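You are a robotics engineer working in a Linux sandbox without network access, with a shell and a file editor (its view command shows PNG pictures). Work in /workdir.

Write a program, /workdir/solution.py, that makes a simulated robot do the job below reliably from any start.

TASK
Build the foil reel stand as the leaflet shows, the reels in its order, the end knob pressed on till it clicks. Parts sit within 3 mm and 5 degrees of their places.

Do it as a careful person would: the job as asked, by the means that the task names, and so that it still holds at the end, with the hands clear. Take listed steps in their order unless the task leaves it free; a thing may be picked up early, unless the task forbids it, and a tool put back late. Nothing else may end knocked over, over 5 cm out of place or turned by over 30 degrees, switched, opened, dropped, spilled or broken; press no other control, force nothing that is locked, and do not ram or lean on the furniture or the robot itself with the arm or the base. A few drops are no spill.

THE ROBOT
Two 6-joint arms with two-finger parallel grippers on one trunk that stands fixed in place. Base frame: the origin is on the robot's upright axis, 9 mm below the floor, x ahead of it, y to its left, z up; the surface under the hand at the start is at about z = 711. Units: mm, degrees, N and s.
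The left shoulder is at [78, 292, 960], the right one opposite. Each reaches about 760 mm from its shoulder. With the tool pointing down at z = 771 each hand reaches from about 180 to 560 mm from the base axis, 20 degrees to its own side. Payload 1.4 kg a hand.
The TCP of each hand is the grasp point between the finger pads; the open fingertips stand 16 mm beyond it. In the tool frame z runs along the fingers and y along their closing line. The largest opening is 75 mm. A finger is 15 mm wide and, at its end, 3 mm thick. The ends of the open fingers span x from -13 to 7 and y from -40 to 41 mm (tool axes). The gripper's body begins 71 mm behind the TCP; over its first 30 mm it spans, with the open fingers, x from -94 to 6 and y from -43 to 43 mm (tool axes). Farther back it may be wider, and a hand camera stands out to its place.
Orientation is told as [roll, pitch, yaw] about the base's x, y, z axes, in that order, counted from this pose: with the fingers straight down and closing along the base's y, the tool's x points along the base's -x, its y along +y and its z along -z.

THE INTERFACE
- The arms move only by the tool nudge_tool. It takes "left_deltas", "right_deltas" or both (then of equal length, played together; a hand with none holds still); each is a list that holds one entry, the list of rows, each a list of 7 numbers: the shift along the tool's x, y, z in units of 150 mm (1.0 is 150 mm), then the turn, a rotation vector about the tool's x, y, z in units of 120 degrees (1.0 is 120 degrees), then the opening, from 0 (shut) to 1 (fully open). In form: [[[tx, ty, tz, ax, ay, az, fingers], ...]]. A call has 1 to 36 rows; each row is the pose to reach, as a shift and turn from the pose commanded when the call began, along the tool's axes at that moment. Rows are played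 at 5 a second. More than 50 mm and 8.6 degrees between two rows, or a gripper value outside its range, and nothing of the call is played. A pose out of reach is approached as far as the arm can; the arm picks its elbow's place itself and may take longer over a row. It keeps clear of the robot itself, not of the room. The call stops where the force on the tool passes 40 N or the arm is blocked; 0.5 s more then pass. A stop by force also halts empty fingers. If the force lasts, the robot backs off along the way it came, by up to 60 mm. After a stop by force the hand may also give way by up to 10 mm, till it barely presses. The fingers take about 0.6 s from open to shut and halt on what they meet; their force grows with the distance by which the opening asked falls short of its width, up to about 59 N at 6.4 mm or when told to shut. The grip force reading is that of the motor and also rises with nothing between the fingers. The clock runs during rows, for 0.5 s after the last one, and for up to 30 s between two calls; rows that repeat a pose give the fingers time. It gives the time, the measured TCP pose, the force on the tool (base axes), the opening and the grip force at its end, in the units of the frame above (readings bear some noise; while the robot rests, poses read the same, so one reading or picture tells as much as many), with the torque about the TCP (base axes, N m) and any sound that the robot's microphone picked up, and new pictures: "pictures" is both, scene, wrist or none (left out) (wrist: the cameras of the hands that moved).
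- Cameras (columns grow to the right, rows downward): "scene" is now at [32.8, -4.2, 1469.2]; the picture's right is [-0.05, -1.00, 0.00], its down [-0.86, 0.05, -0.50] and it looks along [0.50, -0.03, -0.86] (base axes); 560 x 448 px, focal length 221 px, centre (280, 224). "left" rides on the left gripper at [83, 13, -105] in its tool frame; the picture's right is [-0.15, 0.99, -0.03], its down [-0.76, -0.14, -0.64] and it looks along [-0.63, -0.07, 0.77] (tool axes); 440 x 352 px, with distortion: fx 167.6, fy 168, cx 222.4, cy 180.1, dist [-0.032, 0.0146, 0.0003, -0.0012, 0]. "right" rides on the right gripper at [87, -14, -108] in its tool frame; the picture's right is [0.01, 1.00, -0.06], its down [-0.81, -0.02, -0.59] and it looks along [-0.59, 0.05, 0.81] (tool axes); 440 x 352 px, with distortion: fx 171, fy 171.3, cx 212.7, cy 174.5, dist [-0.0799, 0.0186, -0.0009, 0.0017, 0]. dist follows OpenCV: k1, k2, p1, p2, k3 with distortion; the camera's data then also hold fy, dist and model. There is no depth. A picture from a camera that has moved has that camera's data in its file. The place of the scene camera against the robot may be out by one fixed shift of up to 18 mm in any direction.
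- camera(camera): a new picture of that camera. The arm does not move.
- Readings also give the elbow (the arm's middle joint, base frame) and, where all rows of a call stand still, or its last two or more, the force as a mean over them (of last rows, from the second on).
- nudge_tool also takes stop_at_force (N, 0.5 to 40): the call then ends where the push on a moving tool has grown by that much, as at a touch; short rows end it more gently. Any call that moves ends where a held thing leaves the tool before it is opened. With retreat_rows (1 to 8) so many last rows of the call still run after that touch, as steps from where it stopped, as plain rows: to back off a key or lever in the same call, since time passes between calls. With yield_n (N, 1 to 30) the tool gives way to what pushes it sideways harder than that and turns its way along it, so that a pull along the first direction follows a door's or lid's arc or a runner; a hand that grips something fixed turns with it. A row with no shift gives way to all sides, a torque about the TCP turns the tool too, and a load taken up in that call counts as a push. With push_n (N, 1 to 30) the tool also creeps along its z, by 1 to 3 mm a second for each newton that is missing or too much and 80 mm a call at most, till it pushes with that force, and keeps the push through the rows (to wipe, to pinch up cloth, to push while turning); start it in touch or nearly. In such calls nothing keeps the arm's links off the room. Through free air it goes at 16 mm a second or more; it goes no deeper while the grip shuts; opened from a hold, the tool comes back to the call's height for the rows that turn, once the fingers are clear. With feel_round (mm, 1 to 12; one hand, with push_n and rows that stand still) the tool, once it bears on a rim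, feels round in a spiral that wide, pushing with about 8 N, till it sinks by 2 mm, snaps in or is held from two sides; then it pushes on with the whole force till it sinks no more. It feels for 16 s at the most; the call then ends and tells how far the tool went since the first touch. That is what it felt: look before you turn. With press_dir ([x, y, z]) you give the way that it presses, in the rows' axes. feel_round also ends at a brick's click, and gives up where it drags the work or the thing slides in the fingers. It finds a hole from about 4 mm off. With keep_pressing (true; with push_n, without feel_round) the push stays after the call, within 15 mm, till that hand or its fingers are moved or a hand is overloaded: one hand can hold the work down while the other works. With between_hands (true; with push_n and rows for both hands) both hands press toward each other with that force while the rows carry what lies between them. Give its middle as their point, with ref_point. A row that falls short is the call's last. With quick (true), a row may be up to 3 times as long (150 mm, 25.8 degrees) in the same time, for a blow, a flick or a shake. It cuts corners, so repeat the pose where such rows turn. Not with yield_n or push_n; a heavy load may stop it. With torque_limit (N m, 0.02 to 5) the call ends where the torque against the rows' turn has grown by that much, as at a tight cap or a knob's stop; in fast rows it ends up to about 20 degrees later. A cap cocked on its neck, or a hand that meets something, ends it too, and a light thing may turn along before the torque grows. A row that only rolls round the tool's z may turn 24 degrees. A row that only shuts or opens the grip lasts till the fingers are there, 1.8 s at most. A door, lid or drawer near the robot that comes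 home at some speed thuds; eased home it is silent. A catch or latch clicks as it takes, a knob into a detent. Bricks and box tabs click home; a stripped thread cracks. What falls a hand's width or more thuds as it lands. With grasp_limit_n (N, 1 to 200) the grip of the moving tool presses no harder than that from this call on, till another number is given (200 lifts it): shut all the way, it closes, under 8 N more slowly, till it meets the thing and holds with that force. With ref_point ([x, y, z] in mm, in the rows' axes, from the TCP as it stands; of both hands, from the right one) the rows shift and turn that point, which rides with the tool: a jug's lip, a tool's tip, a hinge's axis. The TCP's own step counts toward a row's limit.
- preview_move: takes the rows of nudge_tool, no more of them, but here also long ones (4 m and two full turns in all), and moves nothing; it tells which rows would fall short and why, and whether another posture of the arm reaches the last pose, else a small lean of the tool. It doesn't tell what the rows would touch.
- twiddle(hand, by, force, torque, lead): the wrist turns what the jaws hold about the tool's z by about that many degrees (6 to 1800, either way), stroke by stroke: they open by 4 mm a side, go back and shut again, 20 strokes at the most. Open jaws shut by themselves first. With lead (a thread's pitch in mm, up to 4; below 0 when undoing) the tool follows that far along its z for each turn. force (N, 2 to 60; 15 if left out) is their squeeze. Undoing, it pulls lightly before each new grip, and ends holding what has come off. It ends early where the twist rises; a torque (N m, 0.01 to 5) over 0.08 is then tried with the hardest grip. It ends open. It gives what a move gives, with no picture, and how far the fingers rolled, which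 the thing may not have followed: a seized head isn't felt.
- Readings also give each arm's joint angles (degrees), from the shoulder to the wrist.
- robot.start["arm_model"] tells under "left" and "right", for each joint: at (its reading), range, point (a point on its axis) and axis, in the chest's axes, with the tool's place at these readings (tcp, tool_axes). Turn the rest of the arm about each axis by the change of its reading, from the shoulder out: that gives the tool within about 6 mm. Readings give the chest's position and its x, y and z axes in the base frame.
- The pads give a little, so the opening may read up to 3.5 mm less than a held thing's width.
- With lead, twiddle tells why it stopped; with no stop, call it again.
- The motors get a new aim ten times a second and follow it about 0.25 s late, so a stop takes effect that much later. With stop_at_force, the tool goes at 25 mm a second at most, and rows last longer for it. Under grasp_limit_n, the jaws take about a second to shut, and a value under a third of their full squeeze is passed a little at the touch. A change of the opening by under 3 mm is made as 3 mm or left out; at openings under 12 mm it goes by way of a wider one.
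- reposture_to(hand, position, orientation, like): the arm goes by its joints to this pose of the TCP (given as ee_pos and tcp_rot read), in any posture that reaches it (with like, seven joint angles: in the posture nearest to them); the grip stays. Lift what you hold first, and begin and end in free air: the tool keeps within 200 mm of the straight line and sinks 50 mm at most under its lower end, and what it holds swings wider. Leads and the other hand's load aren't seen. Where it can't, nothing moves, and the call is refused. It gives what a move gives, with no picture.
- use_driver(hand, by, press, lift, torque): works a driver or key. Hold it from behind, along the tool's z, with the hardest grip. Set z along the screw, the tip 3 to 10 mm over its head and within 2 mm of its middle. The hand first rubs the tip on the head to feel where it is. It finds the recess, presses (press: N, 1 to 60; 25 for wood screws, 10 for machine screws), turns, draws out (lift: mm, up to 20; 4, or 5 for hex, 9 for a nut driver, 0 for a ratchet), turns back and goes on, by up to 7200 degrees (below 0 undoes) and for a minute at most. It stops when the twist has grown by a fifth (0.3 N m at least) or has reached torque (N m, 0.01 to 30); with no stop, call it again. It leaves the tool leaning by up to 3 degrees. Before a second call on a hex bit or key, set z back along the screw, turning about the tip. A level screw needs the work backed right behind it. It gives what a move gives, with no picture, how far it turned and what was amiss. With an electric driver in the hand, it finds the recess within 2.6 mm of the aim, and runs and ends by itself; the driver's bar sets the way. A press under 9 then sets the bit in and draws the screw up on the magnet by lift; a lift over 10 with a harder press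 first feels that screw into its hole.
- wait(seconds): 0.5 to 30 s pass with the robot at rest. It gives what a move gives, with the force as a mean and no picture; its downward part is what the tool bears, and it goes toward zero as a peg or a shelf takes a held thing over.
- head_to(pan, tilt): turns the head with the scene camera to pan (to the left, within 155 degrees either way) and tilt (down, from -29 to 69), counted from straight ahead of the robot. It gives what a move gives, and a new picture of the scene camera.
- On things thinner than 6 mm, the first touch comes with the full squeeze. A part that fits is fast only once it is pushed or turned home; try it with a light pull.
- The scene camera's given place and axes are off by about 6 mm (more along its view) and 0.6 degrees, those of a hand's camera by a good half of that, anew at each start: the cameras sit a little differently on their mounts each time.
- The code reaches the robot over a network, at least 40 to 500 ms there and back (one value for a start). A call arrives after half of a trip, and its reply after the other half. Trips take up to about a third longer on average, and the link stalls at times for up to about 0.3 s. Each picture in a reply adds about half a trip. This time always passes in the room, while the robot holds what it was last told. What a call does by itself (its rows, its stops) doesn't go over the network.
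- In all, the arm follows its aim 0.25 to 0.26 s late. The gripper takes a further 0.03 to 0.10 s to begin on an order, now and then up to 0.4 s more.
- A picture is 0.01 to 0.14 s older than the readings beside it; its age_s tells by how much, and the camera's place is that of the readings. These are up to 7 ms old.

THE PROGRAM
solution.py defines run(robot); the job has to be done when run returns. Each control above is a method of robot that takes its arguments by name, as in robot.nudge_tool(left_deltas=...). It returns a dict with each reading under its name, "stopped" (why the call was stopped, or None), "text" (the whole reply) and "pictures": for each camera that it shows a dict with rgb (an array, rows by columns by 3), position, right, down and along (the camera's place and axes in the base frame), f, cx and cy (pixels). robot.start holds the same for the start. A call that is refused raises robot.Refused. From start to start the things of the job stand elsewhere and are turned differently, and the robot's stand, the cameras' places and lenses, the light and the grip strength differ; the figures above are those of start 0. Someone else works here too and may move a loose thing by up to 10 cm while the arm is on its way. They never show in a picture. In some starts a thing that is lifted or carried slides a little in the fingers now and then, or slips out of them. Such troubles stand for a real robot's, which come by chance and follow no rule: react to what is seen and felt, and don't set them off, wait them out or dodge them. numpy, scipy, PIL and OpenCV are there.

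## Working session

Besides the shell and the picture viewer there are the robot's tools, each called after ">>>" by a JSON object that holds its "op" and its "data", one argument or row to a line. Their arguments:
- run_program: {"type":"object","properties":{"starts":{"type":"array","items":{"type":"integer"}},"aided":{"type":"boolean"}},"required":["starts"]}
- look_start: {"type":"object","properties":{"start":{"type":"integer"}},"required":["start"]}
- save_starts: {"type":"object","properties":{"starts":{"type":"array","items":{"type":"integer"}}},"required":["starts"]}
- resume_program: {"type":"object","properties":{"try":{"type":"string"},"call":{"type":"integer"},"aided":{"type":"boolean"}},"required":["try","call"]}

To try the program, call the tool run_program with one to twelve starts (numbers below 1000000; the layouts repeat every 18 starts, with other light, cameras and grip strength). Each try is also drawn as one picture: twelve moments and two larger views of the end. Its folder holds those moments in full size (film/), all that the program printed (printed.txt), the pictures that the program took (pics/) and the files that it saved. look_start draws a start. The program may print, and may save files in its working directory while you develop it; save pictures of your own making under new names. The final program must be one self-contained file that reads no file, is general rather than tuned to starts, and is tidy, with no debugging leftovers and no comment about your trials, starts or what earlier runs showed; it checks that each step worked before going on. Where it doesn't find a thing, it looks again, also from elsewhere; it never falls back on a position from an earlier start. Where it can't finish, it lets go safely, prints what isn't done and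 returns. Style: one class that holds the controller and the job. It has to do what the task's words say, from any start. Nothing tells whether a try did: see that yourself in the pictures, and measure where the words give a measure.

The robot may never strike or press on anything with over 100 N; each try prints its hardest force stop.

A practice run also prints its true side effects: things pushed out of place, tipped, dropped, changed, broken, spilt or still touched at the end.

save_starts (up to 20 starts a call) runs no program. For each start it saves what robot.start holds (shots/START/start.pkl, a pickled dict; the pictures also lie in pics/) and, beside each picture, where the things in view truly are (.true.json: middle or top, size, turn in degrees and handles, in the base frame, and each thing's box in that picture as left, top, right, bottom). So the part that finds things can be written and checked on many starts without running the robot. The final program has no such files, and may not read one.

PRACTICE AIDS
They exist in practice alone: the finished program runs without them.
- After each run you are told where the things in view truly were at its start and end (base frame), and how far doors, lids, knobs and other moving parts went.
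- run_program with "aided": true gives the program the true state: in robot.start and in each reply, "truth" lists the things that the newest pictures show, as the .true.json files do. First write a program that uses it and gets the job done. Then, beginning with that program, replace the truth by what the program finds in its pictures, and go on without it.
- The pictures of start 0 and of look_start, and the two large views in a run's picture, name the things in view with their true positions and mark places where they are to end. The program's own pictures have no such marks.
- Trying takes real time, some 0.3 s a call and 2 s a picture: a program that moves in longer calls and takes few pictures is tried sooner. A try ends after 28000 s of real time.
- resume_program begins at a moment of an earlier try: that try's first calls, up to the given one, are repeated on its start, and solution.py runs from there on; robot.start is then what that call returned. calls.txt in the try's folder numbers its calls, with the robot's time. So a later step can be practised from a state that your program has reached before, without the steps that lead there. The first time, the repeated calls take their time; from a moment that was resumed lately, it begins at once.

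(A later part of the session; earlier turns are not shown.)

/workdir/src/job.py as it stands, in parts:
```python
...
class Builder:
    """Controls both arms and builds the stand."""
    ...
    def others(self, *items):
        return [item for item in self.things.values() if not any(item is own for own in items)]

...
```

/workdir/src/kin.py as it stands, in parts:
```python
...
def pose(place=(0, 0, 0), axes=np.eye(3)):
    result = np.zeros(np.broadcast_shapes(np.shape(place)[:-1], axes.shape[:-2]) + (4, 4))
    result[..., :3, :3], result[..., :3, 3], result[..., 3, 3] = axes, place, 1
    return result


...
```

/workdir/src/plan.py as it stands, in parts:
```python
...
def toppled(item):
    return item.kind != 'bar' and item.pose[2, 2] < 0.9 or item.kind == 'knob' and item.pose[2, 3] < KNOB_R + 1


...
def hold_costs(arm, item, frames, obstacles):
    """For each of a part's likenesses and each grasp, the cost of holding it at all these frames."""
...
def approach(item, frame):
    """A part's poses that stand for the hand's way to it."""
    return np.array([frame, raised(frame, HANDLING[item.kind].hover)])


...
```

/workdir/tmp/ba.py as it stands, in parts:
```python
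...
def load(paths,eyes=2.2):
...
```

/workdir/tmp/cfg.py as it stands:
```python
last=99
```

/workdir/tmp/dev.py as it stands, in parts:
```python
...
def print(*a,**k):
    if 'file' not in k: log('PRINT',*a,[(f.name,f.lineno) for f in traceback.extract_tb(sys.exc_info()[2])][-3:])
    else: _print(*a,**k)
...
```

```bash
cd /workdir && cat src/plan.py
```

```text
# Planning. Hands, arms and what they carry count as balls: x, y, z and radius.
# For each kind of part: the grip's force, its weight (N), how high above it and how far along it the hand comes and goes,
# and how far it is drawn straight out of its seat.
HANDLING = {'base': (200, 2.8, 55, 0, 25), 'cheek': (200, 0.5, 68, 0, 35), 'spindle': (200, 1.2, 45, 12, 30), 'knob': (200, 0.1, 45, -12, 25),
            'bar': (200, 0.5, 45, 0, 35), **dict.fromkeys(REELS, (15, 0.6, 70, 0, 30))}
HANDLING = {kind: SimpleNamespace(**dict(zip(('force', 'weight', 'hover', 'aside', 'lift'), row))) for kind, row in HANDLING.items()}
SPARE_OPENING = 15.0
BRACE_WAY = np.array([-20, -15, 50])
AXIS_Z = BASE_TOP + HOLE_Z - HOLE_R + SHAFT_R
TROUGH_Z = RAIL_TOP + np.sqrt(REEL_R ** 2 - RAIL_IN ** 2)
REEL_PITCH = 32.0
HEAD_X = POCKET_X + CHEEK_A


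def hand_balls(gap):
    balls = [(-44, 0, z, 33) for z in (-115, -140, -165)] + [(88, 0, -112, 28), (45, 0, -125, 20), (10, 0, -130, 20)]
    balls += list(product((-82, -63, -44, -25, -6), (-31, -10, 10, 31), [-83], [13])) + list(product(range(-84, 8, 15), range(-30, 31, 15), [-71], [8]))
    for z in (14.5, 9, 3, -4, -12, -21, -31, -42, -58):
        near, far, radius = (np.interp(-z, (-16, 13, 40, 55), column) for column in ((7, 8, 10, 12), (-8, -26, -49, -92), (1.6, 3.2, 7.5, 11.5)))
        along = np.linspace(far + radius, near - radius, int((near - far) / max(4, 1.6 * radius)))
        balls += list(product(along, (-gap / 2 - radius, gap / 2 + radius), [z], [radius]))
    return np.array(balls, float)


def part_balls(item, spacing=9):
    """Small balls that cover a part's outline, in its own frame."""
    points = np.vstack([edge_points(thing(item.kind, pose(), item.scale), eye, spacing)[0] for eye in (1000 * Y, 1000 * Z)])
    points = points[np.unique(np.round(2 * points / spacing), axis=0, return_index=True)[1]]
    return np.c_[points, np.zeros(len(points))]


def carry_balls(frames, balls):
    centres = carry(frames, balls[..., :3])
    return np.concatenate([centres, np.broadcast_to(balls[..., 3:], centres.shape[:-1] + (1,))], -1)


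def arm_balls(arm, q):
    """The balls of an arm, its hand and what that holds, at a stack of joint readings."""
    points, _, tools = chain(arm.hand, q + bend(arm, q, arm.errors))
    shares = np.linspace(0, 1, 6)[:, None]
    links = np.concatenate([points[:, k, None] * (1 - shares) + points[:, k + 1, None] * shares for k in (1, 2, 3)], 1)[:, 2:]
    foot = mount(arm.hand, arm.errors)
    balls = [np.dstack([carry(foot, links), np.full(links.shape[:2], 42)]), carry_balls(foot @ tools, hand_balls(max(arm.gap, arm.opening)))]
    if arm.held:
        balls.append(carry_balls(foot @ tools @ arm.grip, part_balls(arm.held)))
    return np.concatenate(balls, 1)


def clearance(balls, items, table=True):
    """For each set of balls, its distance to the table and these things, up to 40 mm."""
    flat = balls.reshape(-1, 4)
    least = np.minimum(flat[:, 2] - flat[:, 3], 40) if table else np.full(len(flat), 40.0)
    for item in items:
        local = carry(inverse(placed(item)), flat[:, :3])
        corners = np.vstack([body.corners for body in item.shape])
        near = np.nonzero(np.maximum(corners.min(0) - local, local - corners.max(0)).max(1) * item.scale - flat[:, 3] < least)[0]
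        for body in item.shape:
            if not body.painted:
                apart = (local[near] @ body.planes[:, :3].T + body.planes[:, 3]).max(1) * item.scale - flat[near, 3]
                least[near] = np.minimum(least[near], apart)
    return least.reshape(balls.shape[:-1]).min(-1)


def balls_apart(balls, others):
    """For each set of balls, its distance to one other set."""
    distance, nearest = cKDTree(others[:, :3]).query(balls[..., :3], k=4)
    return (distance - others[nearest, 3] - balls[..., 3:]).min((-1, -2))


def tool_of(arm):
    return true_poses(arm, arm.errors)[0]


def hand_of(arm):
    return SimpleNamespace(kind='hand', pose=tool_of(arm), scale=1.0, shape=hand_shape(arm.gap))


def limbs_of(arm):
    points = carry(mount(arm.hand, arm.errors), chain(arm.hand, arm.q + bend(arm, arm.q, arm.errors))[0])
    tool = tool_of(arm)
    links = [(points[k], points[k + 1], 48) for k in (1, 2, 3)] + [(carry(tool, (0, 0, -125)), carry(tool, (80, 0, -115)), 26)]
    shape = [rod('hand', start - radius * unit(end - start), end + radius * unit(end - start), radius) for start, end, radius in links]
    return SimpleNamespace(kind='hand', pose=pose(), scale=1.0, shape=shape)


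def readings_for(arm, tools):
    """The joint readings at which the tool truly has these poses over the table."""
    true = joints_for(arm.hand, inverse(mount(arm.hand, arm.errors)) @ tools)
    return true - bend(arm, true - bend(arm, true, arm.errors), arm.errors)


def strain(arm, tools):
    """A cost that grows as the joints near their limits."""
    q = joints_for(arm.hand, inverse(mount(arm.hand, arm.errors)) @ tools) - arm.errors[:6]
    margin = np.minimum(q - LOW, HIGH - q) - 5
    return np.where(margin.min(-1) > 0, 2 * np.exp(-np.abs(margin) / 10).sum(-1) + stretch(q) / 25, np.inf)


def crowding(room, least=-0.5):
    """A cost that grows as the clearance shrinks."""
    return np.where(room > least, 2 * np.exp(-np.abs(room - least) / 2.5), np.inf)


def raised(frames, height):
    return pose(Z * height) @ frames


def lowered(item, frame):
    """A part's pose after it has sunk from this one onto the table."""
    return raised(frame, -carry(frame, item.shape[0].corners * item.scale)[:, 2].min())


def leeway(item):
    """The way by which the tool leaves a part; it comes the same way."""
    return Z * HANDLING[item.kind].hover + item.pose[:3, 0] * HANDLING[item.kind].aside


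def toppled(item):
    return item.kind != 'bar' and item.pose[2, 2] < 0.9 or item.kind == 'knob' and item.pose[2, 3] < KNOB_R + 1


def likenesses(item):
    """The turns that leave a part looking the same, with a cost for each."""
    rolls = [0] if item.kind not in ROUND else range(0, 360, 30) if toppled(item) else (0, -12, 12, -24, 24, -36, 36)
    pairs = np.array(list(product(rolls, [0] if item.kind in ('base', 'knob', 'spindle') else [0, 180])))
    return turned(X, pairs[:, 0]) @ turned(Z, pairs[:, 1]), (pairs[:, 0] / 30) ** 2 * (not toppled(item))


def grasps(item):
    """The ways to hold a part: the tool's poses in its frame, the widths that are gripped, and their costs."""
    rows = [((x, 0, 10), 0, pitch, 2 * REEL_R, (pitch / 40 + 0.2) ** 2) for x, pitch in zip((5, 3.5, 2.5, 1.5, 0.5, 0.5, 3), range(20, -41, -10))]
    if item.kind == 'base':
        wall = BASE_A - POCKET_X - POCKET_A
        rows = [((x, 0, BASE_TOP + 18.5), yaw, pitch, 2 * RAIL_OUT, abs(pitch + 15) / 100 + abs(x) / 20)
                for x, yaw, pitch in product((0, -20, 20), (0, 180), (15, 0, -15, -30))]
        rows += [((s * (BASE_A - wall / 2), 0, BASE_TOP + 3), yaw, pitch, wall, 1.5) for s, yaw, pitch in product((-1, 1), (-90, 90), (-10, -25, -40))]
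    if item.kind == 'bar':
        rows = [((x, 0, z), 0, pitch, 2 * BAR_B, abs(pitch + 15) / 100 + abs(x) / 30 + (z - 11.5) / 8)
                for x, z, pitch in product((0, -25, 25, -50, 50), (11.5, 15.5), (25, 10, 0, -15, -30, -42, -52))]
    if item.kind == 'cheek':
        rows = [((0, y, z), 90, pitch, 2 * CHEEK_A, abs(pitch + 15) / 100 + (z - 48) / 20)
                for (y, z), pitch in product(((0, 48), (-11, 52), (0, 60), (-11, 65)), (25, 10, -5, -15, -26, -35, -42, -50))]
    if item.kind == 'spindle':
        rows = [((18.5, 0, 5), 180, pitch, 2 * HEAD_R, (pitch + 70) / 50) for pitch in (-38, -45)]
        rows += [((16.5, 0, 5), 0, pitch, 2 * HEAD_R, (32 - pitch) / 50) for pitch in (12, 22, 32)]
    if item.kind == 'knob':
        rows = [((-7, 0, 12.6), 0, pitch, 2 * KNOB_R, (pitch + 45) / 50) for pitch in (-30, -38, -45)]
    if toppled(item) and item.kind == 'cheek':
        rows += [((-11.5, 0, z), 0, pitch, 2 * CHEEK_B, (70 - z) / 50) for z, pitch in product((70, 55, 30), (-55, -62, -70, -90, -110))]
        rows += [((0, -16, z), 90, pitch, 2 * CHEEK_A, (90 - z) / 50) for z, pitch in product((62, 40, 18), (-52, -62, -75, -95, -115, -135))]
    if toppled(item) and item.kind in REELS:
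        rows += [(turn(Y * pitch) @ Z * 10 - X * x, 0, pitch, 2 * REEL_R, 0.5) for x, pitch in product((9, 4), (-45, -52, -70, -90, -110))]
    if toppled(item) and item.kind == 'knob':
        rows += [(turn(Z * yaw) @ (turn(Y * pitch) @ Z * 11 - X * 3), yaw, pitch, 2 * KNOB_R, 2)
                 for yaw, pitch in product((0, 180), (0, -25, -50, -70, -90, -110))]
        rows += [((0, 0, 9), yaw, pitch, 2 * KNOB_HALF, 2) for yaw, pitch in product((-90, 90), (0, -15))]
    return SimpleNamespace(tools=np.array([pose(np.multiply(at, item.scale), tool_axes(0, pitch, yaw)) for at, yaw, pitch, _, _ in rows]),
                           widths=np.array([row[3] * item.scale for row in rows]), costs=np.array([row[4] for row in rows]))


def pinched(grip, planned):
    """A part's pose in the tool's frame once the pads have squared it as in the planned grip."""
    return moved(pose(), change_to(pose(), grip @ inverse(planned)) * [1, 0, 1, 0, 1, 0]) @ planned


def viewpoints(arm, target, sight):
    """Postures, with their costs, in which the hand's camera has a point in plain view."""
    rows = np.array(list(product((-35, 0, 35), (-65, -50, -30, -10, 10), range(-150, 151, 25), (170, 210, 260))))
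    axes = turn(np.outer(rows[:, 2], Z)) @ turn(np.outer(rows[:, 1], Y)) @ turn(np.outer(rows[:, 0], X)) @ DOWN
    lines = axes @ unit(np.array([-0.35, 0, 0.94]))
    tools = pose(target - rows[:, 3:] * lines - axes @ arm.eye[:3, 3], axes)
    costs = strain(arm, tools) + 12 * (1 - lines @ sight) + rows[:, 3] / 80
    return zip(costs[costs < 12], readings_for(arm, tools[costs < 12]))


def seats(order, scale):
    """For each step, the part's name and its poses in the stand's frame: seated, and two on its way in."""
    steps = [(f'cheek {k}', s * POCKET_X, BASE_TOP, 20 * Z, 45 * Z) for k, s in ((1, 1), (2, -1))]
    steps += [(order[k], x, TROUGH_Z, aside * X + 4 * Z, aside * X + 105 * Z) for k, x, aside in ((0, -48.5, 7), (3, 49.3, -7), (2, 17.5, -6), (1, -15.5, 0))]
    steps += [('spindle', HEAD_X, AXIS_Z, 100 * X, (SHAFT + 20) * X), ('knob', HEAD_X - SHAFT + 3, AXIS_Z, -30 * X, 35 * (Z - X)),
              ('bar', 0, BASE_TOP + CHEEK_TOP + BAR_C, 22 * Z, 40 * Z)]
    return [(name, pose(scale * (np.array([x, 0, z]) + [0 * Z, near, far]))) for name, x, z, near, far in steps]


def grasp_balls(width):
    return np.vstack([hand_balls(width + SPARE_OPENING), hand_balls(width + 3)])


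def hold_costs(arm, item, frames, obstacles):
    """For each of a part's likenesses and each grasp, the cost of holding it at all these frames."""
    (turns, costs), holds = likenesses(item), grasps(item)
    tools = frames[:, None, None] @ turns[:, None] @ holds.tools
    costs = costs[:, None] + holds.costs / 2 + (strain(arm, tools).max(0) if arm else 0)
    within = np.isfinite(costs)
    if within.any():
        balls = carry_balls(tools[:, within], np.array([grasp_balls(width) for width in holds.widths])[np.nonzero(within)[1]])
        costs[within] += crowding(clearance(balls, [other for other in obstacles if other is not item]).min(0))
        costs[within] += crowding(clearance(balls, [other for other in obstacles if other.kind in ('trunk', 'leaflet')], False).min(0), 12)
    return costs


def approach(item, frame):
    """A part's poses that stand for the hand's way to it."""
    return np.array([frame, raised(frame, HANDLING[item.kind].hover)])


def best_hold(arms, item, start, frames, obstacles):
    """The best way to take a part at its start and bring it to these frames: cost, arm, grasp, and the part's likeness at both ends."""
    turns, holds, options = likenesses(item)[0], grasps(item), []
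    for arm in arms:
        picks, places = hold_costs(arm, item, approach(item, start), obstacles), hold_costs(arm, item, frames, obstacles)
        costs = picks.min(0) + places.min(0)
        g = costs.argmin()
        options.append(SimpleNamespace(cost=costs[g], arm=arm, grasp=holds.tools[g], width=holds.widths[g],
                                       first=turns[picks[:, g].argmin()], last=turns[places[:, g].argmin()]))
    return min(options, key=lambda option: option.cost)


def bracing(arm, base, obstacles):
    """The cost and the tool's pose for shut fingertips that stand on the base's left end."""
    rows = np.array(list(product((-32, -42), (-20, 0, 20), (-10, -25, -35, -45), range(-30, 121, 30))))
    tools = base.pose @ np.array([pose(base.scale * np.array([-97, y, BASE_TOP]), tool_axes(*angles)) for y, *angles in rows]) @ pose((-6, 0, -16))
    way = np.array([tools, pose(base.pose[:3, :3] @ BRACE_WAY) @ tools])
    room = clearance(carry_balls(way, hand_balls(0)), [item for item in obstacles if item is not base]).min(0)
    costs = strain(arm, way).max(0) + crowding(room / 2, 2) + np.abs(rows[:, :3]) @ (0.02, 0.02, 0.01)
    return costs.min(), tools[costs.argmin()]


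def free_places(item, rest, obstacles, depth, yaws):
    """Poses on the table at which a thing has room, and their costs."""
    rows = np.array(list(product(range(240, 680, 20), range(-440, 441, 20), [0], yaws)))
    places = pose(rows[:, :3]) @ turned(Z, rows[:, 3]) @ rest
    outline = carry_balls(places, part_balls(item, 25))
    inside = sample(depth, (outline[..., 1::-1] - GRID[0, 0, ::-1]) / CELL).min(1)
    costs = crowding(np.minimum(clearance(outline, [other for other in obstacles if other is not item], False), inside) / 3, 2.5)
    return places[np.isfinite(costs)], costs[np.isfinite(costs)]


def move_costs(arms, item, frames, places, obstacles):
    """For each place, about what it costs to bring a thing between it and these frames in one grip."""
    holds, least = likenesses(item)[0][:, None] @ grasps(item).tools, np.full(len(places), np.inf)
    for arm in arms:
        ends = hold_costs(arm, item, frames, obstacles).min(0)
        for g in np.argsort(ends)[:min(16, np.isfinite(ends).sum())]:
            tools = places[:, None] @ holds[:, g]
            least = np.minimum(least, ends[g] + np.maximum(strain(arm, tools), strain(arm, raised(tools, 55))).min(1))
    return least


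def fit_for(item, arms):
    """Those of these arms that may put a part into the stand."""
    return [arm for arm in arms if arm.hand == {'spindle': 'right', 'knob': 'left'}.get(item.kind, arm.hand)]


def staging_place(arms, item, frames, obstacles, depth):
    """The cost and the best place at which to set a thing down and take it anew on its way to these frames."""
    fitters, resting = fit_for(item, arms), thing(item.kind, at_rest(item.kind, item.scale, abs(item.pose[2, 0]) < 0.85), item.scale)
    places, costs = free_places(item, resting.pose, obstacles, depth, range(0, 360, 30))
    obstacles = [other for other in obstacles if other is not item]
    rough = costs + move_costs(arms, item, approach(item, item.pose), places, obstacles) + move_costs(fitters, resting, frames, places, obstacles)
    options = [(np.inf, None)]
    for k in np.argsort(rough)[:min(150, np.isfinite(rough).sum())]:
        legs = (arms, item, item.pose, approach(item, places[k])), (fitters, resting, places[k], frames)
        options.append((costs[k] + sum(best_hold(*leg, obstacles).cost for leg in legs), places[k]))
        if np.isfinite([cost for cost, _ in options]).sum() > 10:
            break
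    return min(options, key=lambda option: option[0])


def open_place(arms, item, obstacles, depth):
    """The place with the most room around it to which a part can be brought as it lies, or None."""
    obstacles = [other for other in obstacles if other is not item]
    places, costs = free_places(item, lowered(item, pose(axes=item.pose[:3, :3])), obstacles, depth, range(0, 360, 30))
    costs += move_costs(arms, item, approach(item, item.pose), places, obstacles) + norm(places[:, :2, 3] - (420, 0), axis=1) / 150
    costs -= clearance(carry_balls(places, np.array([[0, 0, 0, 80]])), obstacles, False) / 20
    best = places[np.argsort(costs)[:20]]
    return next((place for place in best if best_hold(arms, item, item.pose, approach(item, place), obstacles).cost < np.inf), None)


def choose_site(arms, things, steps, depth):
    """The cost and the base's pose at which all these steps are easiest."""
    base = things['base']
    sites, totals = free_places(base, pose(), things.values(), depth, range(-130, -49, 10))
    totals = np.r_[0, totals + 1 + np.minimum(move_costs(arms.values(), base, approach(base, base.pose), sites, things.values()), 3)]
    sites = np.concatenate([base.pose[None], sites])
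    built, waiting, choices = [thing('base', pose(), base.scale)], [item for item in things.values() if item is not base], []
    for name, frames in steps:
        item = things.get(name) or thing(name, None, base.scale)
        waiting, turns, holds = [other for other in waiting if other is not item], likenesses(item)[0], grasps(item)
        tools = frames[::2, None, None] @ turns[:, None] @ holds.tools
        own, options = hold_costs(None, item, frames, built), []
        for arm in fit_for(item, arms.values()):
            picks = np.zeros(own.shape) if name == 'bar' else hold_costs(arm, item, approach(item, item.pose), waiting)
            for k, g in np.argwhere(np.isfinite(own + picks.min(0))):
                costs = np.full(len(sites), np.inf)
                costs[np.isfinite(totals)] = strain(arm, sites[np.isfinite(totals), None] @ tools[:, k, g]).max(1)
                pick = raised(pose(), 1000) if name == 'bar' else item.pose @ turns[picks[:, g].argmin()] @ holds.tools[g]
                options.append((own[k, g] + picks[:, g].min() + costs, tools[:, k, g], pick, holds.widths[g]))
        costs = np.array([option[0] for option in options] or [np.full(len(sites), np.inf)])
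        totals = totals + costs.min(0)
        choices.append((options, costs, list(built), waiting))
        built.append(thing(item.kind, frames[0], base.scale))
    best, site = np.inf, None
    for index in np.argsort(totals)[:300]:
        total = totals[index]
        for options, costs, built, waiting in choices:
            if total < best:
                _, tools, pick, width = options[costs[:, index].argmin()]
                total += crowding(min(clearance(carry_balls(sites[index] @ tools, grasp_balls(width)), waiting, False).min(),
                                      clearance(carry_balls(inverse(sites[index]) @ pick, grasp_balls(width)), built, False)) / 2, 3)
        if total < best:
            best, site = total, sites[index]
    return best, site
```

```bash
cd /workdir && cat src/find.py src/fit.py
```

```text
# Finding things: the colours of all views are laid on level planes and matched with a thing's footprint.
# A footprint lists patches: materials, height, middle, half size and weight.
LOG_OPPONENT = np.array([[0.333, 0.333, 0.333], [0.707, -0.707, 0], [0.408, 0.408, -0.816]], np.float32)
CELL = 3.0
GRID = np.stack(np.meshgrid(np.arange(100, 1060, CELL), np.arange(-760, 680, CELL), indexing='ij'), -1)
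RACK_SLOTS = (-93, -31, 31, 93)


def stands_out(materials, height, half, middle=(0, 0), weight=1.0):
    return [(materials, height, middle, half, weight), (materials, height, middle, np.add(half, 20), -0.8 * weight)]


def printed(material, places, weight):
    return [(material, z, (x, y), (8, 4), weight) for x, y, z in carry(SHEET, np.c_[places, np.zeros(len(places))])]


FOOTPRINTS = {
    'base': stands_out('brown', 15, (98, 50)) + [('green', 17, (0, -51), (95, 4), 0.5)],
    'bar': stands_out('yellow', 12, (87, 11)),
    'knob rack': stands_out('blue', 17, (10, 10)),
    'spindle': stands_out('black', 15, (10, 10)),
    'cheek rack': stands_out('black', 8, (56, 32), weight=0.4) + [
        patch for x in (-34, 34) for z in (40, 85) for patch in stands_out('wood', z, (6, 24), (x, 0), 0.2)],
    'reel rack': stands_out('black', 5, (128, 24), weight=0.8) + [
        patch for x in RACK_SLOTS for patch in stands_out('red copper dark', 42, (11, 20), (x, 0), 0.35)],
    'spindle rack': stands_out('black', 3, (100, 15), (-90, 0), 2.0) + [('black', 22, (12, 0), (10, 10), 0.3), ('steel', 22, (-88, 0), (80, 4), 0.15)],
    'leaflet': printed('blue', [(-169, 62), (-118, 128)], 0.2) + printed('ink', [(-154, 195), (30, 50), (154, 83), (154, 50)], 0.1) + printed(
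        'paper', [(-160, 160), (154, 160), (50, 115), (154, 115), (50, 20), (154, 20)], 0.05)}


def likeness(view, material):
    """How well each pixel's colour suits a material, from 0 to 1."""
    if material not in view.likeness:
        wanted = LOG_OPPONENT @ np.log(np.array(COLOURS[material]) + 15.0)
        hue, tint = unit(wanted[1:]), norm(wanted[1:])
        scales = np.array([0.25 + 0.3 * tint, 0.05 + 0.22 * tint, 0.03 + 0.15 * tint])
        axes = np.array([[1, 0, 0], [0, hue[0], hue[1]], [0, -hue[1], hue[0]]]) / scales[:, None]
        apart = (((np.log(view.even + 15) @ LOG_OPPONENT.T - wanted) @ axes.T) ** 2).sum(2)
        view.likeness[material] = (1 / (1 + (apart / 7) ** 3)).astype(np.float32)
    return view.likeness[material]


def unhidden(view, items):
    """The pixels in which none of these things shows."""
    return cv2.resize(np.float32(shown(view, items, pixel_grid(view, 4))[2] < 0), None, fx=4, fy=4)


def search(views, footprint, known, allowed, count=1):
    """The best places on the table for a footprint, with their scores, leaving out what known things hide."""
    masks = [unhidden(view, known + view.hands) for view in views]
    levels = {}
    for materials, height in {patch[:2] for patch in footprint}:
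        total, weights = 0, 0.5
        for view, mask in zip(views, masks):
            pixels = project(view, np.dstack([GRID, np.full(GRID.shape[:2], height)]))
            weight = sample(mask, pixels) * in_picture(view, pixels) * (1 if view.state else 3)
            total = total + weight * sample(np.max([likeness(view, name) for name in materials.split()], 0), pixels)
            weights = weights + weight
        levels[materials, height] = np.square(total / weights).astype(np.float32)
    reach = CELL * (1 + max(norm(np.abs(middle) + half) for _, _, middle, half, _ in footprint) // CELL)
    around = np.stack(np.meshgrid(*[np.arange(-reach, reach + 1, CELL)] * 2, indexing='ij'), -1)
    lopsided = np.sum([patch[2] for patch in footprint], 0).any()
    yaws, scores = np.arange(0, 360 if lopsided else 180, 5 if reach > 70 else 180), []
    for yaw in yaws:
        local, kernels = around @ turn(Z * yaw)[:2, :2], dict.fromkeys(levels, 0)
        for materials, height, middle, half, weight in footprint:
            inside = np.clip((half - np.abs(local - middle)) / CELL + 0.5, 0, 1).prod(2)
            kernels[materials, height] += weight * inside / inside.sum()
        scores.append(allowed * sum(cv2.filter2D(levels[key], -1, kernel, borderType=cv2.BORDER_CONSTANT) for key, kernel in kernels.items()))
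    scores, found = np.array(scores), []
    for _ in range(count):
        k, i, j = np.unravel_index(scores.argmax(), scores.shape)
        found.append((scores[k, i, j], pose(np.r_[GRID[i, j], 0], turn(Z * yaws[k]))))
        scores[np.cos(np.radians(yaws - yaws[k])) > 0.8, max(i - 8, 0):i + 9, max(j - 8, 0):j + 9] = 0
    return found


def table_depth(marks, items=()):
    """How far each cell of the grid lies inside the part of the table that these spots and things mark out."""
    inner = marks[[len(near) > 3 for near in cKDTree(marks).query_ball_point(marks, 36)]]
    feet = [carry(placed(item), item.shape[0].corners) for item in items]
    sides = ConvexHull(np.vstack([inner] + [corners[corners[:, 2] < 12, :2] for corners in feet])).equations
    return -(GRID @ sides[:, :2].T + sides[:, 2]).max(2)


def name_reels(colours):
    """Which reel has which of these four colours, and how well their differences bear that out (1 at best)."""
    models = np.array([COLOURS[name] for name in REELS]) @ OPPONENT.T
    order = list(max(permutations(range(4)), key=lambda order: (colours @ OPPONENT.T * models[list(order)]).sum()))
    first, second = np.triu_indices(4, 1)
    seen, wanted = (colours[first] - colours[second]) @ OPPONENT.T, models[order][first] - models[order][second]
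    return [REELS[k] for k in order], ((seen * wanted).sum(1) / (wanted ** 2).sum(1)).min()


def colour_at(views, points):
    """The colour that most views from above show at these points."""
    views = [view for view in views if unit(view.pose[:3, 3] - points[0])[2] > 0.6]
    pixels = [project(view, points) for view in views]
    return np.median(np.vstack([PALETTE[0]] + [sample(view.even, at)[in_picture(view, at)] for view, at in zip(views, pixels)]), 0)


def socket_score(views, frame):
    """How much darker than its rim the middle of a knob's face is, beyond what shade explains."""
    points, score = carry(frame, np.vstack([X * KNOB_HALF, circle(X * KNOB_HALF, X, 9.5, 8)])), 0.0
    for view in views:
        pixels, facing = project(view, points), unit(view.pose[:3, 3] - points[0]) @ frame[:3, 0]
        if facing > 0.25 and in_picture(view, pixels).all() and sample(likeness(view, 'blue'), pixels[1:]).mean() > 0.4:
            light = sample(view.even, pixels).mean(1) + 5
            score += facing * (0.85 - light[0] / np.median(light[1:]))
    return score


def face_socket(views, knob):
    knob.pose = max(knob.pose @ turned(Z, [0, 180]), key=lambda frame: socket_score(views, frame))


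def group_of(kind, frame, scale, views):
    """The things, by name, that a footprint at this place stands for."""
    if not kind.endswith('rack'):
        return {kind: thing(kind, frame @ at_rest(kind, scale), scale)}
    members = {kind: (kind, 0, 0)}
    if kind == 'knob rack':
        members['knob'] = ('knob', 0, 17.3 * scale)
    if kind == 'cheek rack':
        members.update({f'cheek {k + 1}': ('cheek', x * scale, 4 + TENON * scale) for k, x in enumerate((-35, 35))})
    if kind == 'spindle rack':
        members['spindle'] = ('spindle', 0, 21.2 * scale)
    if kind == 'reel rack':
        names, _ = name_reels(np.array([colour_at(views, carry(frame, [(x, y, z) for y, z in ((-20, 54), (-10, 61), (0, 62), (10, 61), (20, 54))])) for x in RACK_SLOTS]))
        members.update({name: (name, x, 34.6 * scale) for name, x in zip(names, RACK_SLOTS)})
    return {name: thing(sort, frame @ pose((x, 0, z)), scale) for name, (sort, x, z) in members.items()}


def find_group(views, kind, known, allowed, scale):
    """The things of this kind that the views bear out best, or an empty dict."""
    best, found = 0.0, {}
    small, yaws = kind == 'knob rack', {'knob rack': range(0, 180, 30), 'spindle': range(0, 360, 10)}.get(kind, [0])
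    places = search(views, FOOTPRINTS[kind], known, allowed, 3 if kind.endswith('rack') and not small else 1)
    for (score, frame), yaw in product(places, yaws):
        group = group_of(kind, frame @ turned(Z, yaw), scale, views)
        items = list(group.values())
        fit_things(views, items, known, spread_of(7, 7, 0, 0, 0, 12 if small else 3), 3 if kind in ('base', 'leaflet') else 1e-3)
        parts = [item for item in items if not item.kind.endswith('rack')]
        fits = [fit_things(views, [item], known + [other for other in items if other is not item],
                           spread_of(1.5, 1.5, 0.5 * (len(items) > 1), 0, 0, 1.5)) for item in parts]
        borne = score * sum(fit.share ** 2 * fit.count for fit in fits)
        if score > 0.15 and min(fit.share for fit in fits) > 0.5 and borne > best:
            best, found = borne, group
    if 'knob' in found:
        face_socket(views, found['knob'])
    return found


def mark_strays(view, item, known):
    """Notes in a view how far off the known things lie, and which pixels suit a part better than them."""
    distance, material, _ = shown(view, known + view.hands, pixel_grid(view, 1))
    explained = np.maximum(np.choose(material, [likeness(view, name) for name in MATERIALS]), material >= MATERIALS.index('hand'))
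    view.likeness['stray'] = blur(np.float32(likeness(view, MATERIALS[item.shape[0].material]) ** 2 * (1 - 0.6 * explained)), 0.8)
    view.distance = np.float32(distance)


def stray_score(view, points):
    """How well points suit the part that is marked in a view; hidden ones suit it middlingly."""
    pixels = project(view, points)
    in_sight = in_picture(view, pixels) & (sample(view.distance, pixels) > norm(points - view.pose[:3, 3], axis=-1) - 4)
    return np.where(in_sight, sample(view.likeness['stray'], pixels), 0.3)


def find_loose(views, item, known, place):
    """Looks for a part near a place, however it lies there; tells whether it was found."""
    def merit(frames):
        return sum(stray_score(view, carry(frames.reshape(-1, 4, 4), points)).mean(1) for view in views).reshape(frames.shape[:-2])

    middle, random = item.shape[0].middle * item.scale, np.random.default_rng(0)
    points = 0.95 * (part_balls(item, 14)[:, :3] - middle)
    for view in views:
        mark_strays(view, item, known)
    frames = pose(place * [1, 1, 0] + random.uniform((-25, -25, 8), (25, 25, 55), (6000, 3)), turn(random.normal(0, 100, (6000, 3))))
    frames = frames[np.argsort(-merit(frames))[:24]]
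    for step in np.geomspace(7, 0.5, 16):
        tries = moved(frames[:, None], random.normal(size=(24, 50, 6)) * step * (1, 1, 1, 2, 2, 2) * (np.arange(50) > 0)[:, None])
        frames = tries[np.arange(24), merit(tries).argmax(1)]
    frames, best, found = frames[np.argsort(-merit(frames))], 0, item.pose
    for frame in [*frames[::3], *frames[0] @ turned(Y, [90, 180]), frames[0] @ turned(Z, 90)]:
        item.pose = frame @ pose(-middle)
        fit = fit_things(views, [item], known, spread_of(3, 3, 3, 5, 5, 5))
        if fit.share > 0.62 and fit.share ** 2 * fit.count > max(best, 20):
            best, found = fit.share ** 2 * fit.count, item.pose
    rolls = range(0, 360, 1 if item.kind in ROUND else 180 if item.kind == 'bar' else 360)
    item.pose = max(found @ turned(X, rolls), key=lambda frame: frame[2, 2])
    if best and item.kind == 'knob':
        face_socket(views, item)
    return best > 0


def read_order(views, leaflet, others):
    """The reels' order in the leaflet's third and seventh picture, and how clear it is."""
    readings = []
    for height, view in product((215.0, 79.0), views):
        places = [(31.5 + 12.2 * k, height - 2.8 * k, 0.5) for k in range(4)] + [(80, height + 28, 0.5)]
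        pixels = project(view, carry(placed(leaflet) @ SHEET, places))
        free = cv2.erode(unhidden(view, others + view.hands), np.ones((9, 9)))
        if in_picture(view, pixels, 2).all() and (sample(free, pixels) > 0.9).all():
            colours = sample(blur(view.rgb, max(0.3, norm(pixels[1] - pixels[0]) / 8)), pixels)
            readings.append(200 * colours[:4] / (colours[4] + 1))
    return name_reels(np.median(readings or np.zeros((1, 4, 3)), 0))


def gauge_reel(view, frame, scale, others):
    """How far along its axis a reel lies from this pose, by the two edges of its rim; None if that is hidden."""
    eye, xs = view.pose[:3, 3], np.arange(-27, 27.1, 0.25)
    outward = unit(carry(inverse(frame), eye) * [0, 1, 1]) @ turn(np.outer(np.arange(-50, 51, 5), X))
    points = carry(frame, scale * (xs[:, None, None] * X + REEL_R * outward))
    pixels, lines = project(view, points), (points - eye)[np.abs(xs) < 8].reshape(-1, 3)
    if not in_picture(view, pixels, 1).all() or (cast(others + view.hands, eye, unit(lines))[0] < norm(lines, axis=1) - 8).mean() > 0.25:
        return None
    colours = np.sqrt(sample(view.even, pixels)) @ OPPONENT.T
    steps = np.pad(np.median(norm(colours[4:] - colours[:-4], axis=2), 1), 2)
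    shifts = xs[np.abs(xs) < 11]
    edges, inside = (np.interp([shifts - half, shifts + half], xs, steps) for half in (REEL_HALF, REEL_HALF - 2.5))
    return scale * shifts[(edges / (inside + 3 * np.median(steps))).prod(0).argmax()]

# Fitting models to pictures by their edges. Brightness counts less than hue, as the cloth is spotted in grey.
OPPONENT = np.array([[0.2, 0.2, 0.2], [0.8, -0.8, 0], [0.45, 0.45, -0.9]], np.float32)
PALETTE = np.array(list(COLOURS.values()), float)
STEP = 0.5


def balance(view):
    """Evens out a picture's light and colour cast by the cloth between its spots."""
    white = np.percentile(view.rgb, 85, axis=(0, 1)) + 1
    if len(view.spots) > 5:
        between = on_level(view.pose, view.spots)[:, None] + circle(np.zeros(3), Z, 12.5, 9)
        colours = np.median(sample(view.rgb, project(view, between)), 1) + 1
        unclipped = colours[colours.max(1) <= max(245, np.percentile(colours.max(1), 20))]
        nearness = 1 / (1 + (norm(pixel_grid(view, 8)[:, :, None] - pixels_of(view, view.spots), axis=3) / 30) ** 2) ** 2
        light = cv2.resize(nearness @ colours.mean(1) / nearness.sum(2), view.rgb.shape[1::-1])
        white = np.median(unclipped / unclipped.mean(1, keepdims=True), 0) * light[..., None]
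    view.even = view.rgb * (185 / white).astype(np.float32)
    view.opponent, view.likeness = blur(view.even @ OPPONENT.T, 0.6), {}


def borders(material, *names):
    """For each edge point, whether one of these materials lies next to it."""
    return np.isin(material[:, :2], [MATERIALS.index(name) for name in names]).any(1)


def edge_probes(view, items, others, reach):
    """Visible edge points of some things, and how much each offset across the edge looks like it."""
    eye = view.pose[:3, 3]
    found = [edge_points(item, eye, max(2.0, 2.2 * norm(item.pose[:3, 3] - eye) / view.focal[0])) for item in items]
    points, tangents = (np.vstack(column) for column in zip(*found))
    pixels = project(view, points)
    along = project(view, points + 0.1 * tangents) - pixels
    size = norm(along, axis=1) * 10 * norm(points - eye, axis=1) / view.focal[0]
    keep = in_picture(view, pixels, 3) & (size > 0.1) & (points[:, 2] > -1)
    if keep.sum() < 4:
        return None
    points, pixels, along, size = points[keep], pixels[keep], unit(along[keep]), size[keep]
    normals = along[:, ::-1] * [1, -1]
    beside = pixels + np.array([-0.35, 0.35, -1.8, 1.8, -4, 4])[:, None, None] * normals
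    distance, material, _ = shown(view, items + others, beside)
    colours = (PALETTE @ OPPONENT.T)[material]
    jump = colours[1] - colours[0]
    keep = distance[:2].min(0) > norm(points - eye, axis=1) * 0.97
    keep &= (material[0] == material[2]) & (material[1] == material[3]) & (material[0] != material[1])
    keep &= (material != MATERIALS.index('hand'))[:4].all(0) | borders(material.T, 'hand')
    if keep.sum() < 4:
        return None
    points, pixels, along, normals, jump, size, material = (a[keep] for a in (points, pixels, along, normals, jump, size, material.T))
    offsets = np.arange(-reach - 1, reach + 1.01, STEP)
    line = pixels[:, None] + offsets[:, None] * normals[:, None]
    profile = sum(sample(view.opponent, line + shift * along[:, None]) for shift in (-0.9, 0, 0.9)) / 3
    slope = profile[:, 2:] - profile[:, :-2]
    # Where hue differs, light and shade may turn the step in brightness either way; so may glare on a reel of little hue.
    hued = norm(jump[:, 1:], axis=1) > 25
    vague = (~hued & (norm(jump, axis=1) < 35)) | (borders(material, 'dark', 'silver') & ~borders(material, 'cloth', 'core'))
    signed = np.einsum('nkc,nc->nk', slope, unit(jump * np.where(hued[:, None], [0.3, 1, 1], 1)))
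    response = np.where(vague[:, None], norm(slope, axis=2), np.maximum(signed, 0))
    strength = response / (response + np.maximum(0.07 * norm(jump, axis=1) * ~vague, 4)[:, None])
    peak = np.zeros(response.shape, bool)
    peak[:, 1:-1] = (response[:, 1:-1] > response[:, :-2]) & (response[:, 1:-1] >= response[:, 2:]) & (strength[:, 1:-1] > 0.3)
    before, after = np.roll(response, 1, 1), np.roll(response, -1, 1)
    at = offsets[1:-1] + STEP * np.clip((after - before) / (2 * np.maximum(2 * response - before - after, 1e-6)), -1, 1)
    by_point = np.stack([((project(view, points + 0.1 * axis) - pixels) * normals).sum(1) * 10 for axis in (X, Y, Z)], 1)
    return dict(points=points, by_point=by_point, strength=strength, merit=strength * peak, at=at, pixels=pixels, normals=normals,
                weight=np.minimum(size, 1) * np.where(vague, 0.3, 1))


def best_guess(slope, probes, spread):
    """The change of pose, drawn from this spread, that puts the most edges where the pictures have them."""
    draws = np.random.default_rng(0).standard_normal((400, len(spread)))
    strength, middle, mean = probes['strength'], probes['strength'].shape[1] // 2, np.zeros(len(spread))
    tie = inverse(spread) / 2
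    for width in (3.0, 2.0, 1.0, 0.6):
        smooth = np.pad(cv2.GaussianBlur(strength ** 2, (15, 1), width), ((0, 0), (1, 1)))
        tries = np.vstack([mean, mean + draws @ np.linalg.cholesky(spread).T])
        column = np.clip(np.rint(slope @ tries.T / STEP).astype(int) + middle + 1, 0, smooth.shape[1] - 1)
        best = tries[np.argsort((tries @ tie * tries).sum(1) - probes['weight'] @ np.take_along_axis(smooth, column, 1))[:16]]
        mean, spread = best[0], np.cov(best.T) + 0.05 * spread
    return mean


def fit_things(views, items, others, spread, scale_spread=1e-3):
    """Moves some things, as one body, onto their edges in the views.

    spread is the covariance of the first thing's shift and turn. Gives the share of the edge points
    that are borne out, their number, and the covariance that is left.
    """
    prior = np.diag(np.r_[np.full(6, 1e-6), scale_spread ** 2])
    prior[:6, :6] += spread
    total, result = np.zeros(7), SimpleNamespace(share=0.0, count=0, spread=spread, change=np.zeros(6))
    for reach, width in ((14, 1.0), (6, 0.15), (3, 0), (3, 0)):
        found = [p for p in (edge_probes(view, items, others + view.hands, reach) for view in views) if p]
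        if not found:
            break
        probes = {key: np.concatenate([p[key] for p in found]) for key in found[0]}
        origin, by_point, rows = items[0].pose[:3, 3].copy(), probes['by_point'], np.arange(len(probes['at']))
        slope = np.c_[by_point, np.radians(np.cross(probes['points'] - origin, by_point)),
                      ((probes['points'] - origin * [1, 1, 0]) * by_point).sum(1) / 100]
        change = best_guess(slope, probes, prior * width) if width else np.zeros(7)
        for gate in (1.5, 1.0, 0.7, 0.5):
            apart = probes['at'] - (slope @ change)[:, None]
            merit = probes['merit'] ** 2 / (1 + (apart / gate / 1.5) ** 2) ** 2
            pick = merit.argmax(1)
            weight = probes['weight'] * merit[rows, pick] / 0.45 ** 2
            firmness = slope.T @ (slope * weight[:, None]) + inverse(prior)
            change = np.linalg.solve(firmness, slope.T @ (weight * probes['at'][rows, pick]) - np.linalg.solve(prior, total))
        total += change
        motion = moved(pose(origin), change[:6]) @ pose(-origin)
        for item in items:
            item.pose = motion @ moved(item.pose, np.r_[(item.pose[:3, 3] - origin * [1, 1, 0]) * change[6] / 100, 0, 0, 0])
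            item.scale *= 1 + change[6] / 100
        borne = (np.abs(apart[rows, pick]) < 0.9) & (probes['merit'][rows, pick] > 0.4)
        result = SimpleNamespace(share=np.average(borne, weights=probes['weight']), count=probes['weight'].sum(),
                                 spread=inverse(firmness)[:6, :6], change=total[:6], probes=probes, apart=apart[rows, pick], borne=borne)
    return result


def spread_of(*deviations, axes=None):
    """A pose's covariance from six deviations along these axes."""
    basis = np.kron(np.eye(2), np.eye(3) if axes is None else axes[:3, :3])
    return basis @ np.diag(np.square(deviations)) @ basis.T
```

```bash
cd /workdir && cat tmp/dev.py && cat > tmp/c112.py <<'E'
from lib import *
b=Builder.__new__(Builder); vars(b).update(pickle.load(open('runs/047_start112/ck_26.pkl','rb')))
for n,t in b.things.items():
    print(n,t.pose[:3,3],np.degrees(np.arctan2(t.pose[1,0],t.pose[0,0])).round(1),t.pose[2,2].round(3),round(t.scale,3))
for name,frames in b.steps:
    it=b.things[name]
    print(name,[(a.hand,hold_costs(a,it,approach(it,it.pose),b.others()).min().round(1)) for a in b.arms.values()], toppled(it))
E
./py tmp/c112.py; ls runs/047_start112; ls -d runs/*start94 runs/*start4 runs/*start22 runs/*start40 runs/*start58 runs/*start76
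```

```text
import pickle, os, sys, traceback, functools, time as _time
np.set_printoptions(precision=1,suppress=True,linewidth=200)
REC=[]; TRUTH={}; LOG=open('log.txt','w'); DEPTH=[0]
def log(*a): print(' '*DEPTH[0],*a,file=LOG,flush=True)
class Count:
    def __init__(s,r,n): s.r=r; s.n=n; s.start=r.start; s.Refused=r.Refused
    def __getattr__(s,k):
        def f(**o):
            s.n+=1; r=getattr(s.r,k)(**o)
            odd=[l for l in r['text'].split('\n') if l and not l.startswith(('time','stops so far','stopped in','taken','left_','right_','left joints','right joints','chest','head','pics','pict'))]
            if odd or r.get('stopped'): log('!!',s.n,k,r.get('stopped'),odd)
            if k=='camera' and r.get('truth'): TRUTH[s.n]=r['truth']
            return r
        return f
def overlay(v,items,sc=2):
    im=cv2.resize(np.clip(v.rgb,0,255).astype(np.uint8),None,fx=sc,fy=sc,interpolation=cv2.INTER_CUBIC); eye=v.pose[:3,3]
    for it in items:
        P,_=edge_points(it,eye,max(1,2*norm(it.pose[:3,3]-eye)/v.focal[0])); d,_,_=cast(items+v.hands,eye,unit(P-eye))
        p=project(v,P[d>norm(P-eye,axis=1)-2]); p=p[in_picture(v,p)]
        for x,y in ((p+.5)*sc).astype(int): im[y,x]=(0,255,255)
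    return im[::-1,::-1,::-1] if v.state else im[...,::-1]
_ro=read_order
def read_order(*a):
    r=_ro(*a); log('order',r); return r
FITS=[]; LAST=[None]; _ft=fit_things
def fit_things(*a):
    r=_ft(*a); FITS.append('%.2f/%d'%(r.share,r.count)); return r
_print=print
def print(*a,**k):
    if 'file' not in k: log('PRINT',*a,[(f.name,f.lineno) for f in traceback.extract_tb(sys.exc_info()[2])][-3:])
    else: _print(*a,**k)
def dump(v,T): pickle.dump((SimpleNamespace(**{k:(x.astype(np.uint8) if k=='rgb' else x) for k,x in vars(v).items() if k not in('even','opponent','likeness')}),T),open(f'v{v.n}.pkl','wb'))
class Dev(Builder):
    def checkpoint(s,name,**more):
        d={k:v for k,v in vars(s).items() if k not in('robot','reply')}; d['calls']=s.robot.n; d.update(more)
        pickle.dump(d,open(f'ck_{s.robot.n}.pkl','wb')); log('== CK',s.robot.n,name,'t',s.reply['time'] if hasattr(s,'reply') else '')
    def look(s,arm):
        v=super().look(arm); v.n=s.robot.n
        if s.lost: dump(v,s.things)
        if not v.match or norm(v.surprise[:3])>2.5: log(v.n,'look',arm.hand,len(v.spots),v.match and v.surprise)
        return v
    def refit(s,items,views,*d,**k):
        p0=items[0].pose; FITS.clear(); f=super().refit(items,views,*d,**k)
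        log(s.robot.n,'fit',items[0].kind,*FITS,np.kron(np.eye(2),(k.get('axes') if k.get('axes') is not None else items[0].pose)[:3,:3].T)@change_to(p0,items[0].pose) if f else None)
        for v in views:
            if hasattr(v,'n'): dump(v,s.things)
        return f
    def overview(s):
        v=super().overview(); v.n=s.robot.n; dump(v,s.things); return v
    def settle(s,arm,goal,*a,**k):
        n=s.robot.n; e0=change_to(tool_of(arm),goal); r=super().settle(arm,goal,*a,**k); log(s.robot.n,'settle',e0,s.robot.n-n,'->%.1f'%r); return r
    def slide(s,arm,tools,*a,**k):
        r=super().slide(arm,tools,*a,**k); e=change_to(tools[-1],tool_of(arm))
        if norm(e)>3: log(s.robot.n,'slide',np.kron(np.eye(2),s.stand[0].pose[:3,:3].T)@e)
        return r
    def fingers(s,arm,o,*a,**k):
        t=tool_of(arm); r=super().fingers(arm,o,*a,**k); log(s.robot.n,'fingers',arm.hand,o,arm.gap,s.reply[arm.hand+'_gripper_force'],change_to(t,tool_of(arm))[:3]); return r
    def offset(s,item,f):
        r=super().offset(item,f); log(s.robot.n,'offset',item.kind,r.reshape(-1,6)[0]); return r
    def read(s,r):
        super().read(r); REC.append({h:(np.array(a.aim),a.q,a.sure,r[h+'_force'],r[h+'_ft_torque'],a.held and a.held.kind) for h,a in s.arms.items()}|{'n':s.robot.n})
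    def do_step(s,name,frames):
        k=[n for n,_ in s.steps].index(name)+1
        if k<len(s.stand): return True
        s.checkpoint(name)
        if k>CFG['last']: raise StopAsyncIteration
        return super().do_step(name,frames)
    def prepare(s):
        if not s.steps: super().prepare(); log(s.order,round(s.scale,3)); s.checkpoint('base')
        if CFG['code']: c=CFG['code']; CFG['code']=None; exec(c,dict(globals(),b=s))
    def set_base(s):
        if not s.sited: super().set_base()
    def recover(s):
        log(s.robot.n,'recover'); s.checkpoint('recover'); return super().recover()
    def refit_held(s,arm,views):
        p=arm.held.pose; super().refit_held(arm,views); c=change_to(p,arm.held.pose)
        if norm(c)>3.5: log(s.robot.n,'SLID',arm.held.kind,c)
    def bear(s,arm,f):
        t=tool_of(arm); f0=arm.burden; super().bear(arm,f); R=s.stand[0].pose[:3,:3]; log(s.robot.n,'bear',arm.hand,f0@R,f@R,change_to(t,tool_of(arm))[:3]@R)
    def gauge_reels(s,p):
        r=super().gauge_reels(p); log(s.robot.n,'gauge',np.array(list(r.values()))); return r
    def find_again(s,item):
        p=item.pose
        try: super().find_again(item)
        finally:
            c=carry(placed(item),{'cheek':40*Z,'spindle':-78*X,'base':15*Z}.get(item.kind,0*Z)); T=[t for t in (TRUTH[max(TRUTH)] if TRUTH else []) if item.kind in t['name']]
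            log(s.robot.n,'found',item.kind,c,'tilt %.0f'%np.degrees(np.arccos(item.pose[2,2])),[(t['centre'],t['tilt']) for t in sorted(T,key=lambda t:norm(t['centre'][:2]-c[:2]))[:1]])
    def glide(s,routes,pace=0.85):
        arm=s.arms[list(routes)[0]]; name=[k for k,t in s.things.items() if t is arm.held]
        if name and name[0] in DROPS and pace==0.6:
            DROPS.remove(name[0]); r=routes[arm.hand]; super().glide({arm.hand:r[:max(1,int(len(r)*RNG[0].uniform(0,.8)))]},pace)
            log(s.robot.n,'PRINT drop',name[0],arm.held.pose[:3,3]); s.fingers(arm,min(75,arm.gap+10)); s.fingers(arm,0)
        return super().glide(routes,pace)
DROPS=[]; RNG=[]
CFG={'drops':[],'ck':None,'last':99,'code':None}
def run(robot):
    exec(open('/workdir/tmp/cfg.py').read(),CFG)
    RNG.append(np.random.default_rng(int(robot.start['pictures']['scene']['rgb'].sum()) if 'scene' in robot.start['pictures'] else 0)); DROPS.extend(RNG[0].choice(c) for c in CFG['drops'])
    try:
        if CFG['ck'] and '*' in CFG['ck']:
            import glob
            def far(p):
                A=pickle.load(open(p,'rb'))['arms']; return sum(norm(A[h].q-read_joints(h,robot.start)) for h in SIDE)
            CFG['ck']=min(glob.glob(CFG['ck']),key=far); log(CFG['ck'])
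        if CFG['ck']:
            b=Dev.__new__(Dev); vars(b).update(pickle.load(open(CFG['ck'],'rb'))); b.robot=Count(robot,b.calls); b.reply=robot.start
            for t in b.things.values(): t.shape=shape_of(t.kind)
            b.steps=seats(b.order,b.scale)
            if b.lost: b.persist(b.recover)
        else: b=Dev(Count(robot,0))
        b.run()
    except StopAsyncIteration: pass
    except Exception:
        log('EXC',[(f.name,f.lineno) for f in traceback.extract_tb(sys.exc_info()[2])][-4:],repr(sys.exc_info()[1]))
    if robot.start.get('truth'): b.robot.camera(camera='scene')
    pickle.dump(REC,open('rec.pkl','wb')); pickle.dump(TRUTH,open('truth.pkl','wb'))
trunk [  -0.49   -2.16 -709.13] 0.0 1.0 1.0
leaflet [ 628.34 -210.23   -2.72] -108.9 1.0 0.988
base [ 454.33 -272.05    0.  ] 102.6 1.0 0.988
cheek rack [516.12  65.43   0.  ] 78.9 1.0 0.988
cheek 1 [509.32  31.42  19.82] 78.8 1.0 0.988
cheek 2 [522.63  99.48  19.45] 78.8 1.0 0.988
bar [ 294.24 -295.98    8.9 ] 81.4 1.0 0.988
reel rack [359.8   75.65   0.  ] 78.9 1.0 0.988
red [342.12 -15.39  34.23] 79.2 1.0 0.988
copper [353.8   45.14  34.08] 78.6 1.0 0.988
dark [365.72 106.1   34.06] 79.1 1.0 0.988
silver [377.74 166.69  34.16] 79.0 1.0 0.988
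knob rack [ 287.42 -139.68    0.  ] 79.0 1.0 0.988
knob [ 287.38 -139.96   17.12] -100.5 1.0 0.988
spindle rack [ 845.51 -579.32    0.  ] 150.0 1.0 0.988
spindle [ 846.98 -576.4    20.88] 151.3 1.0 0.988
cheek 1 [('left', np.float64(0.1)), ('right', np.float64(0.5))] False
cheek 2 [('left', np.float64(0.1)), ('right', np.float64(inf))] False
copper [('left', np.float64(0.1)), ('right', np.float64(0.1))] False
dark [('left', np.float64(0.1)), ('right', np.float64(0.1))] False
red [('left', np.float64(0.1)), ('right', np.float64(0.1))] False
silver [('left', np.float64(0.1)), ('right', np.float64(0.4))] False
spindle [('left', np.float64(inf)), ('right', np.float64(inf))] False
knob [('left', np.float64(1.0)), ('right', np.float64(inf))] False
bar [('left', np.float64(2.1)), ('right', np.float64(0.5))] False
calls.txt
ck_26.pkl
ck_27.pkl
film
film.png
log.txt
pics
printed.txt
rec.pkl
solution.py
truth.pkl
v26.pkl
runs/007_start4
runs/035_start22
runs/037_start58
runs/044_start94
runs/045_start94ls: cannot access 'runs/*start40': No such file or directory
ls: cannot access 'runs/*start76': No such file or directory
```

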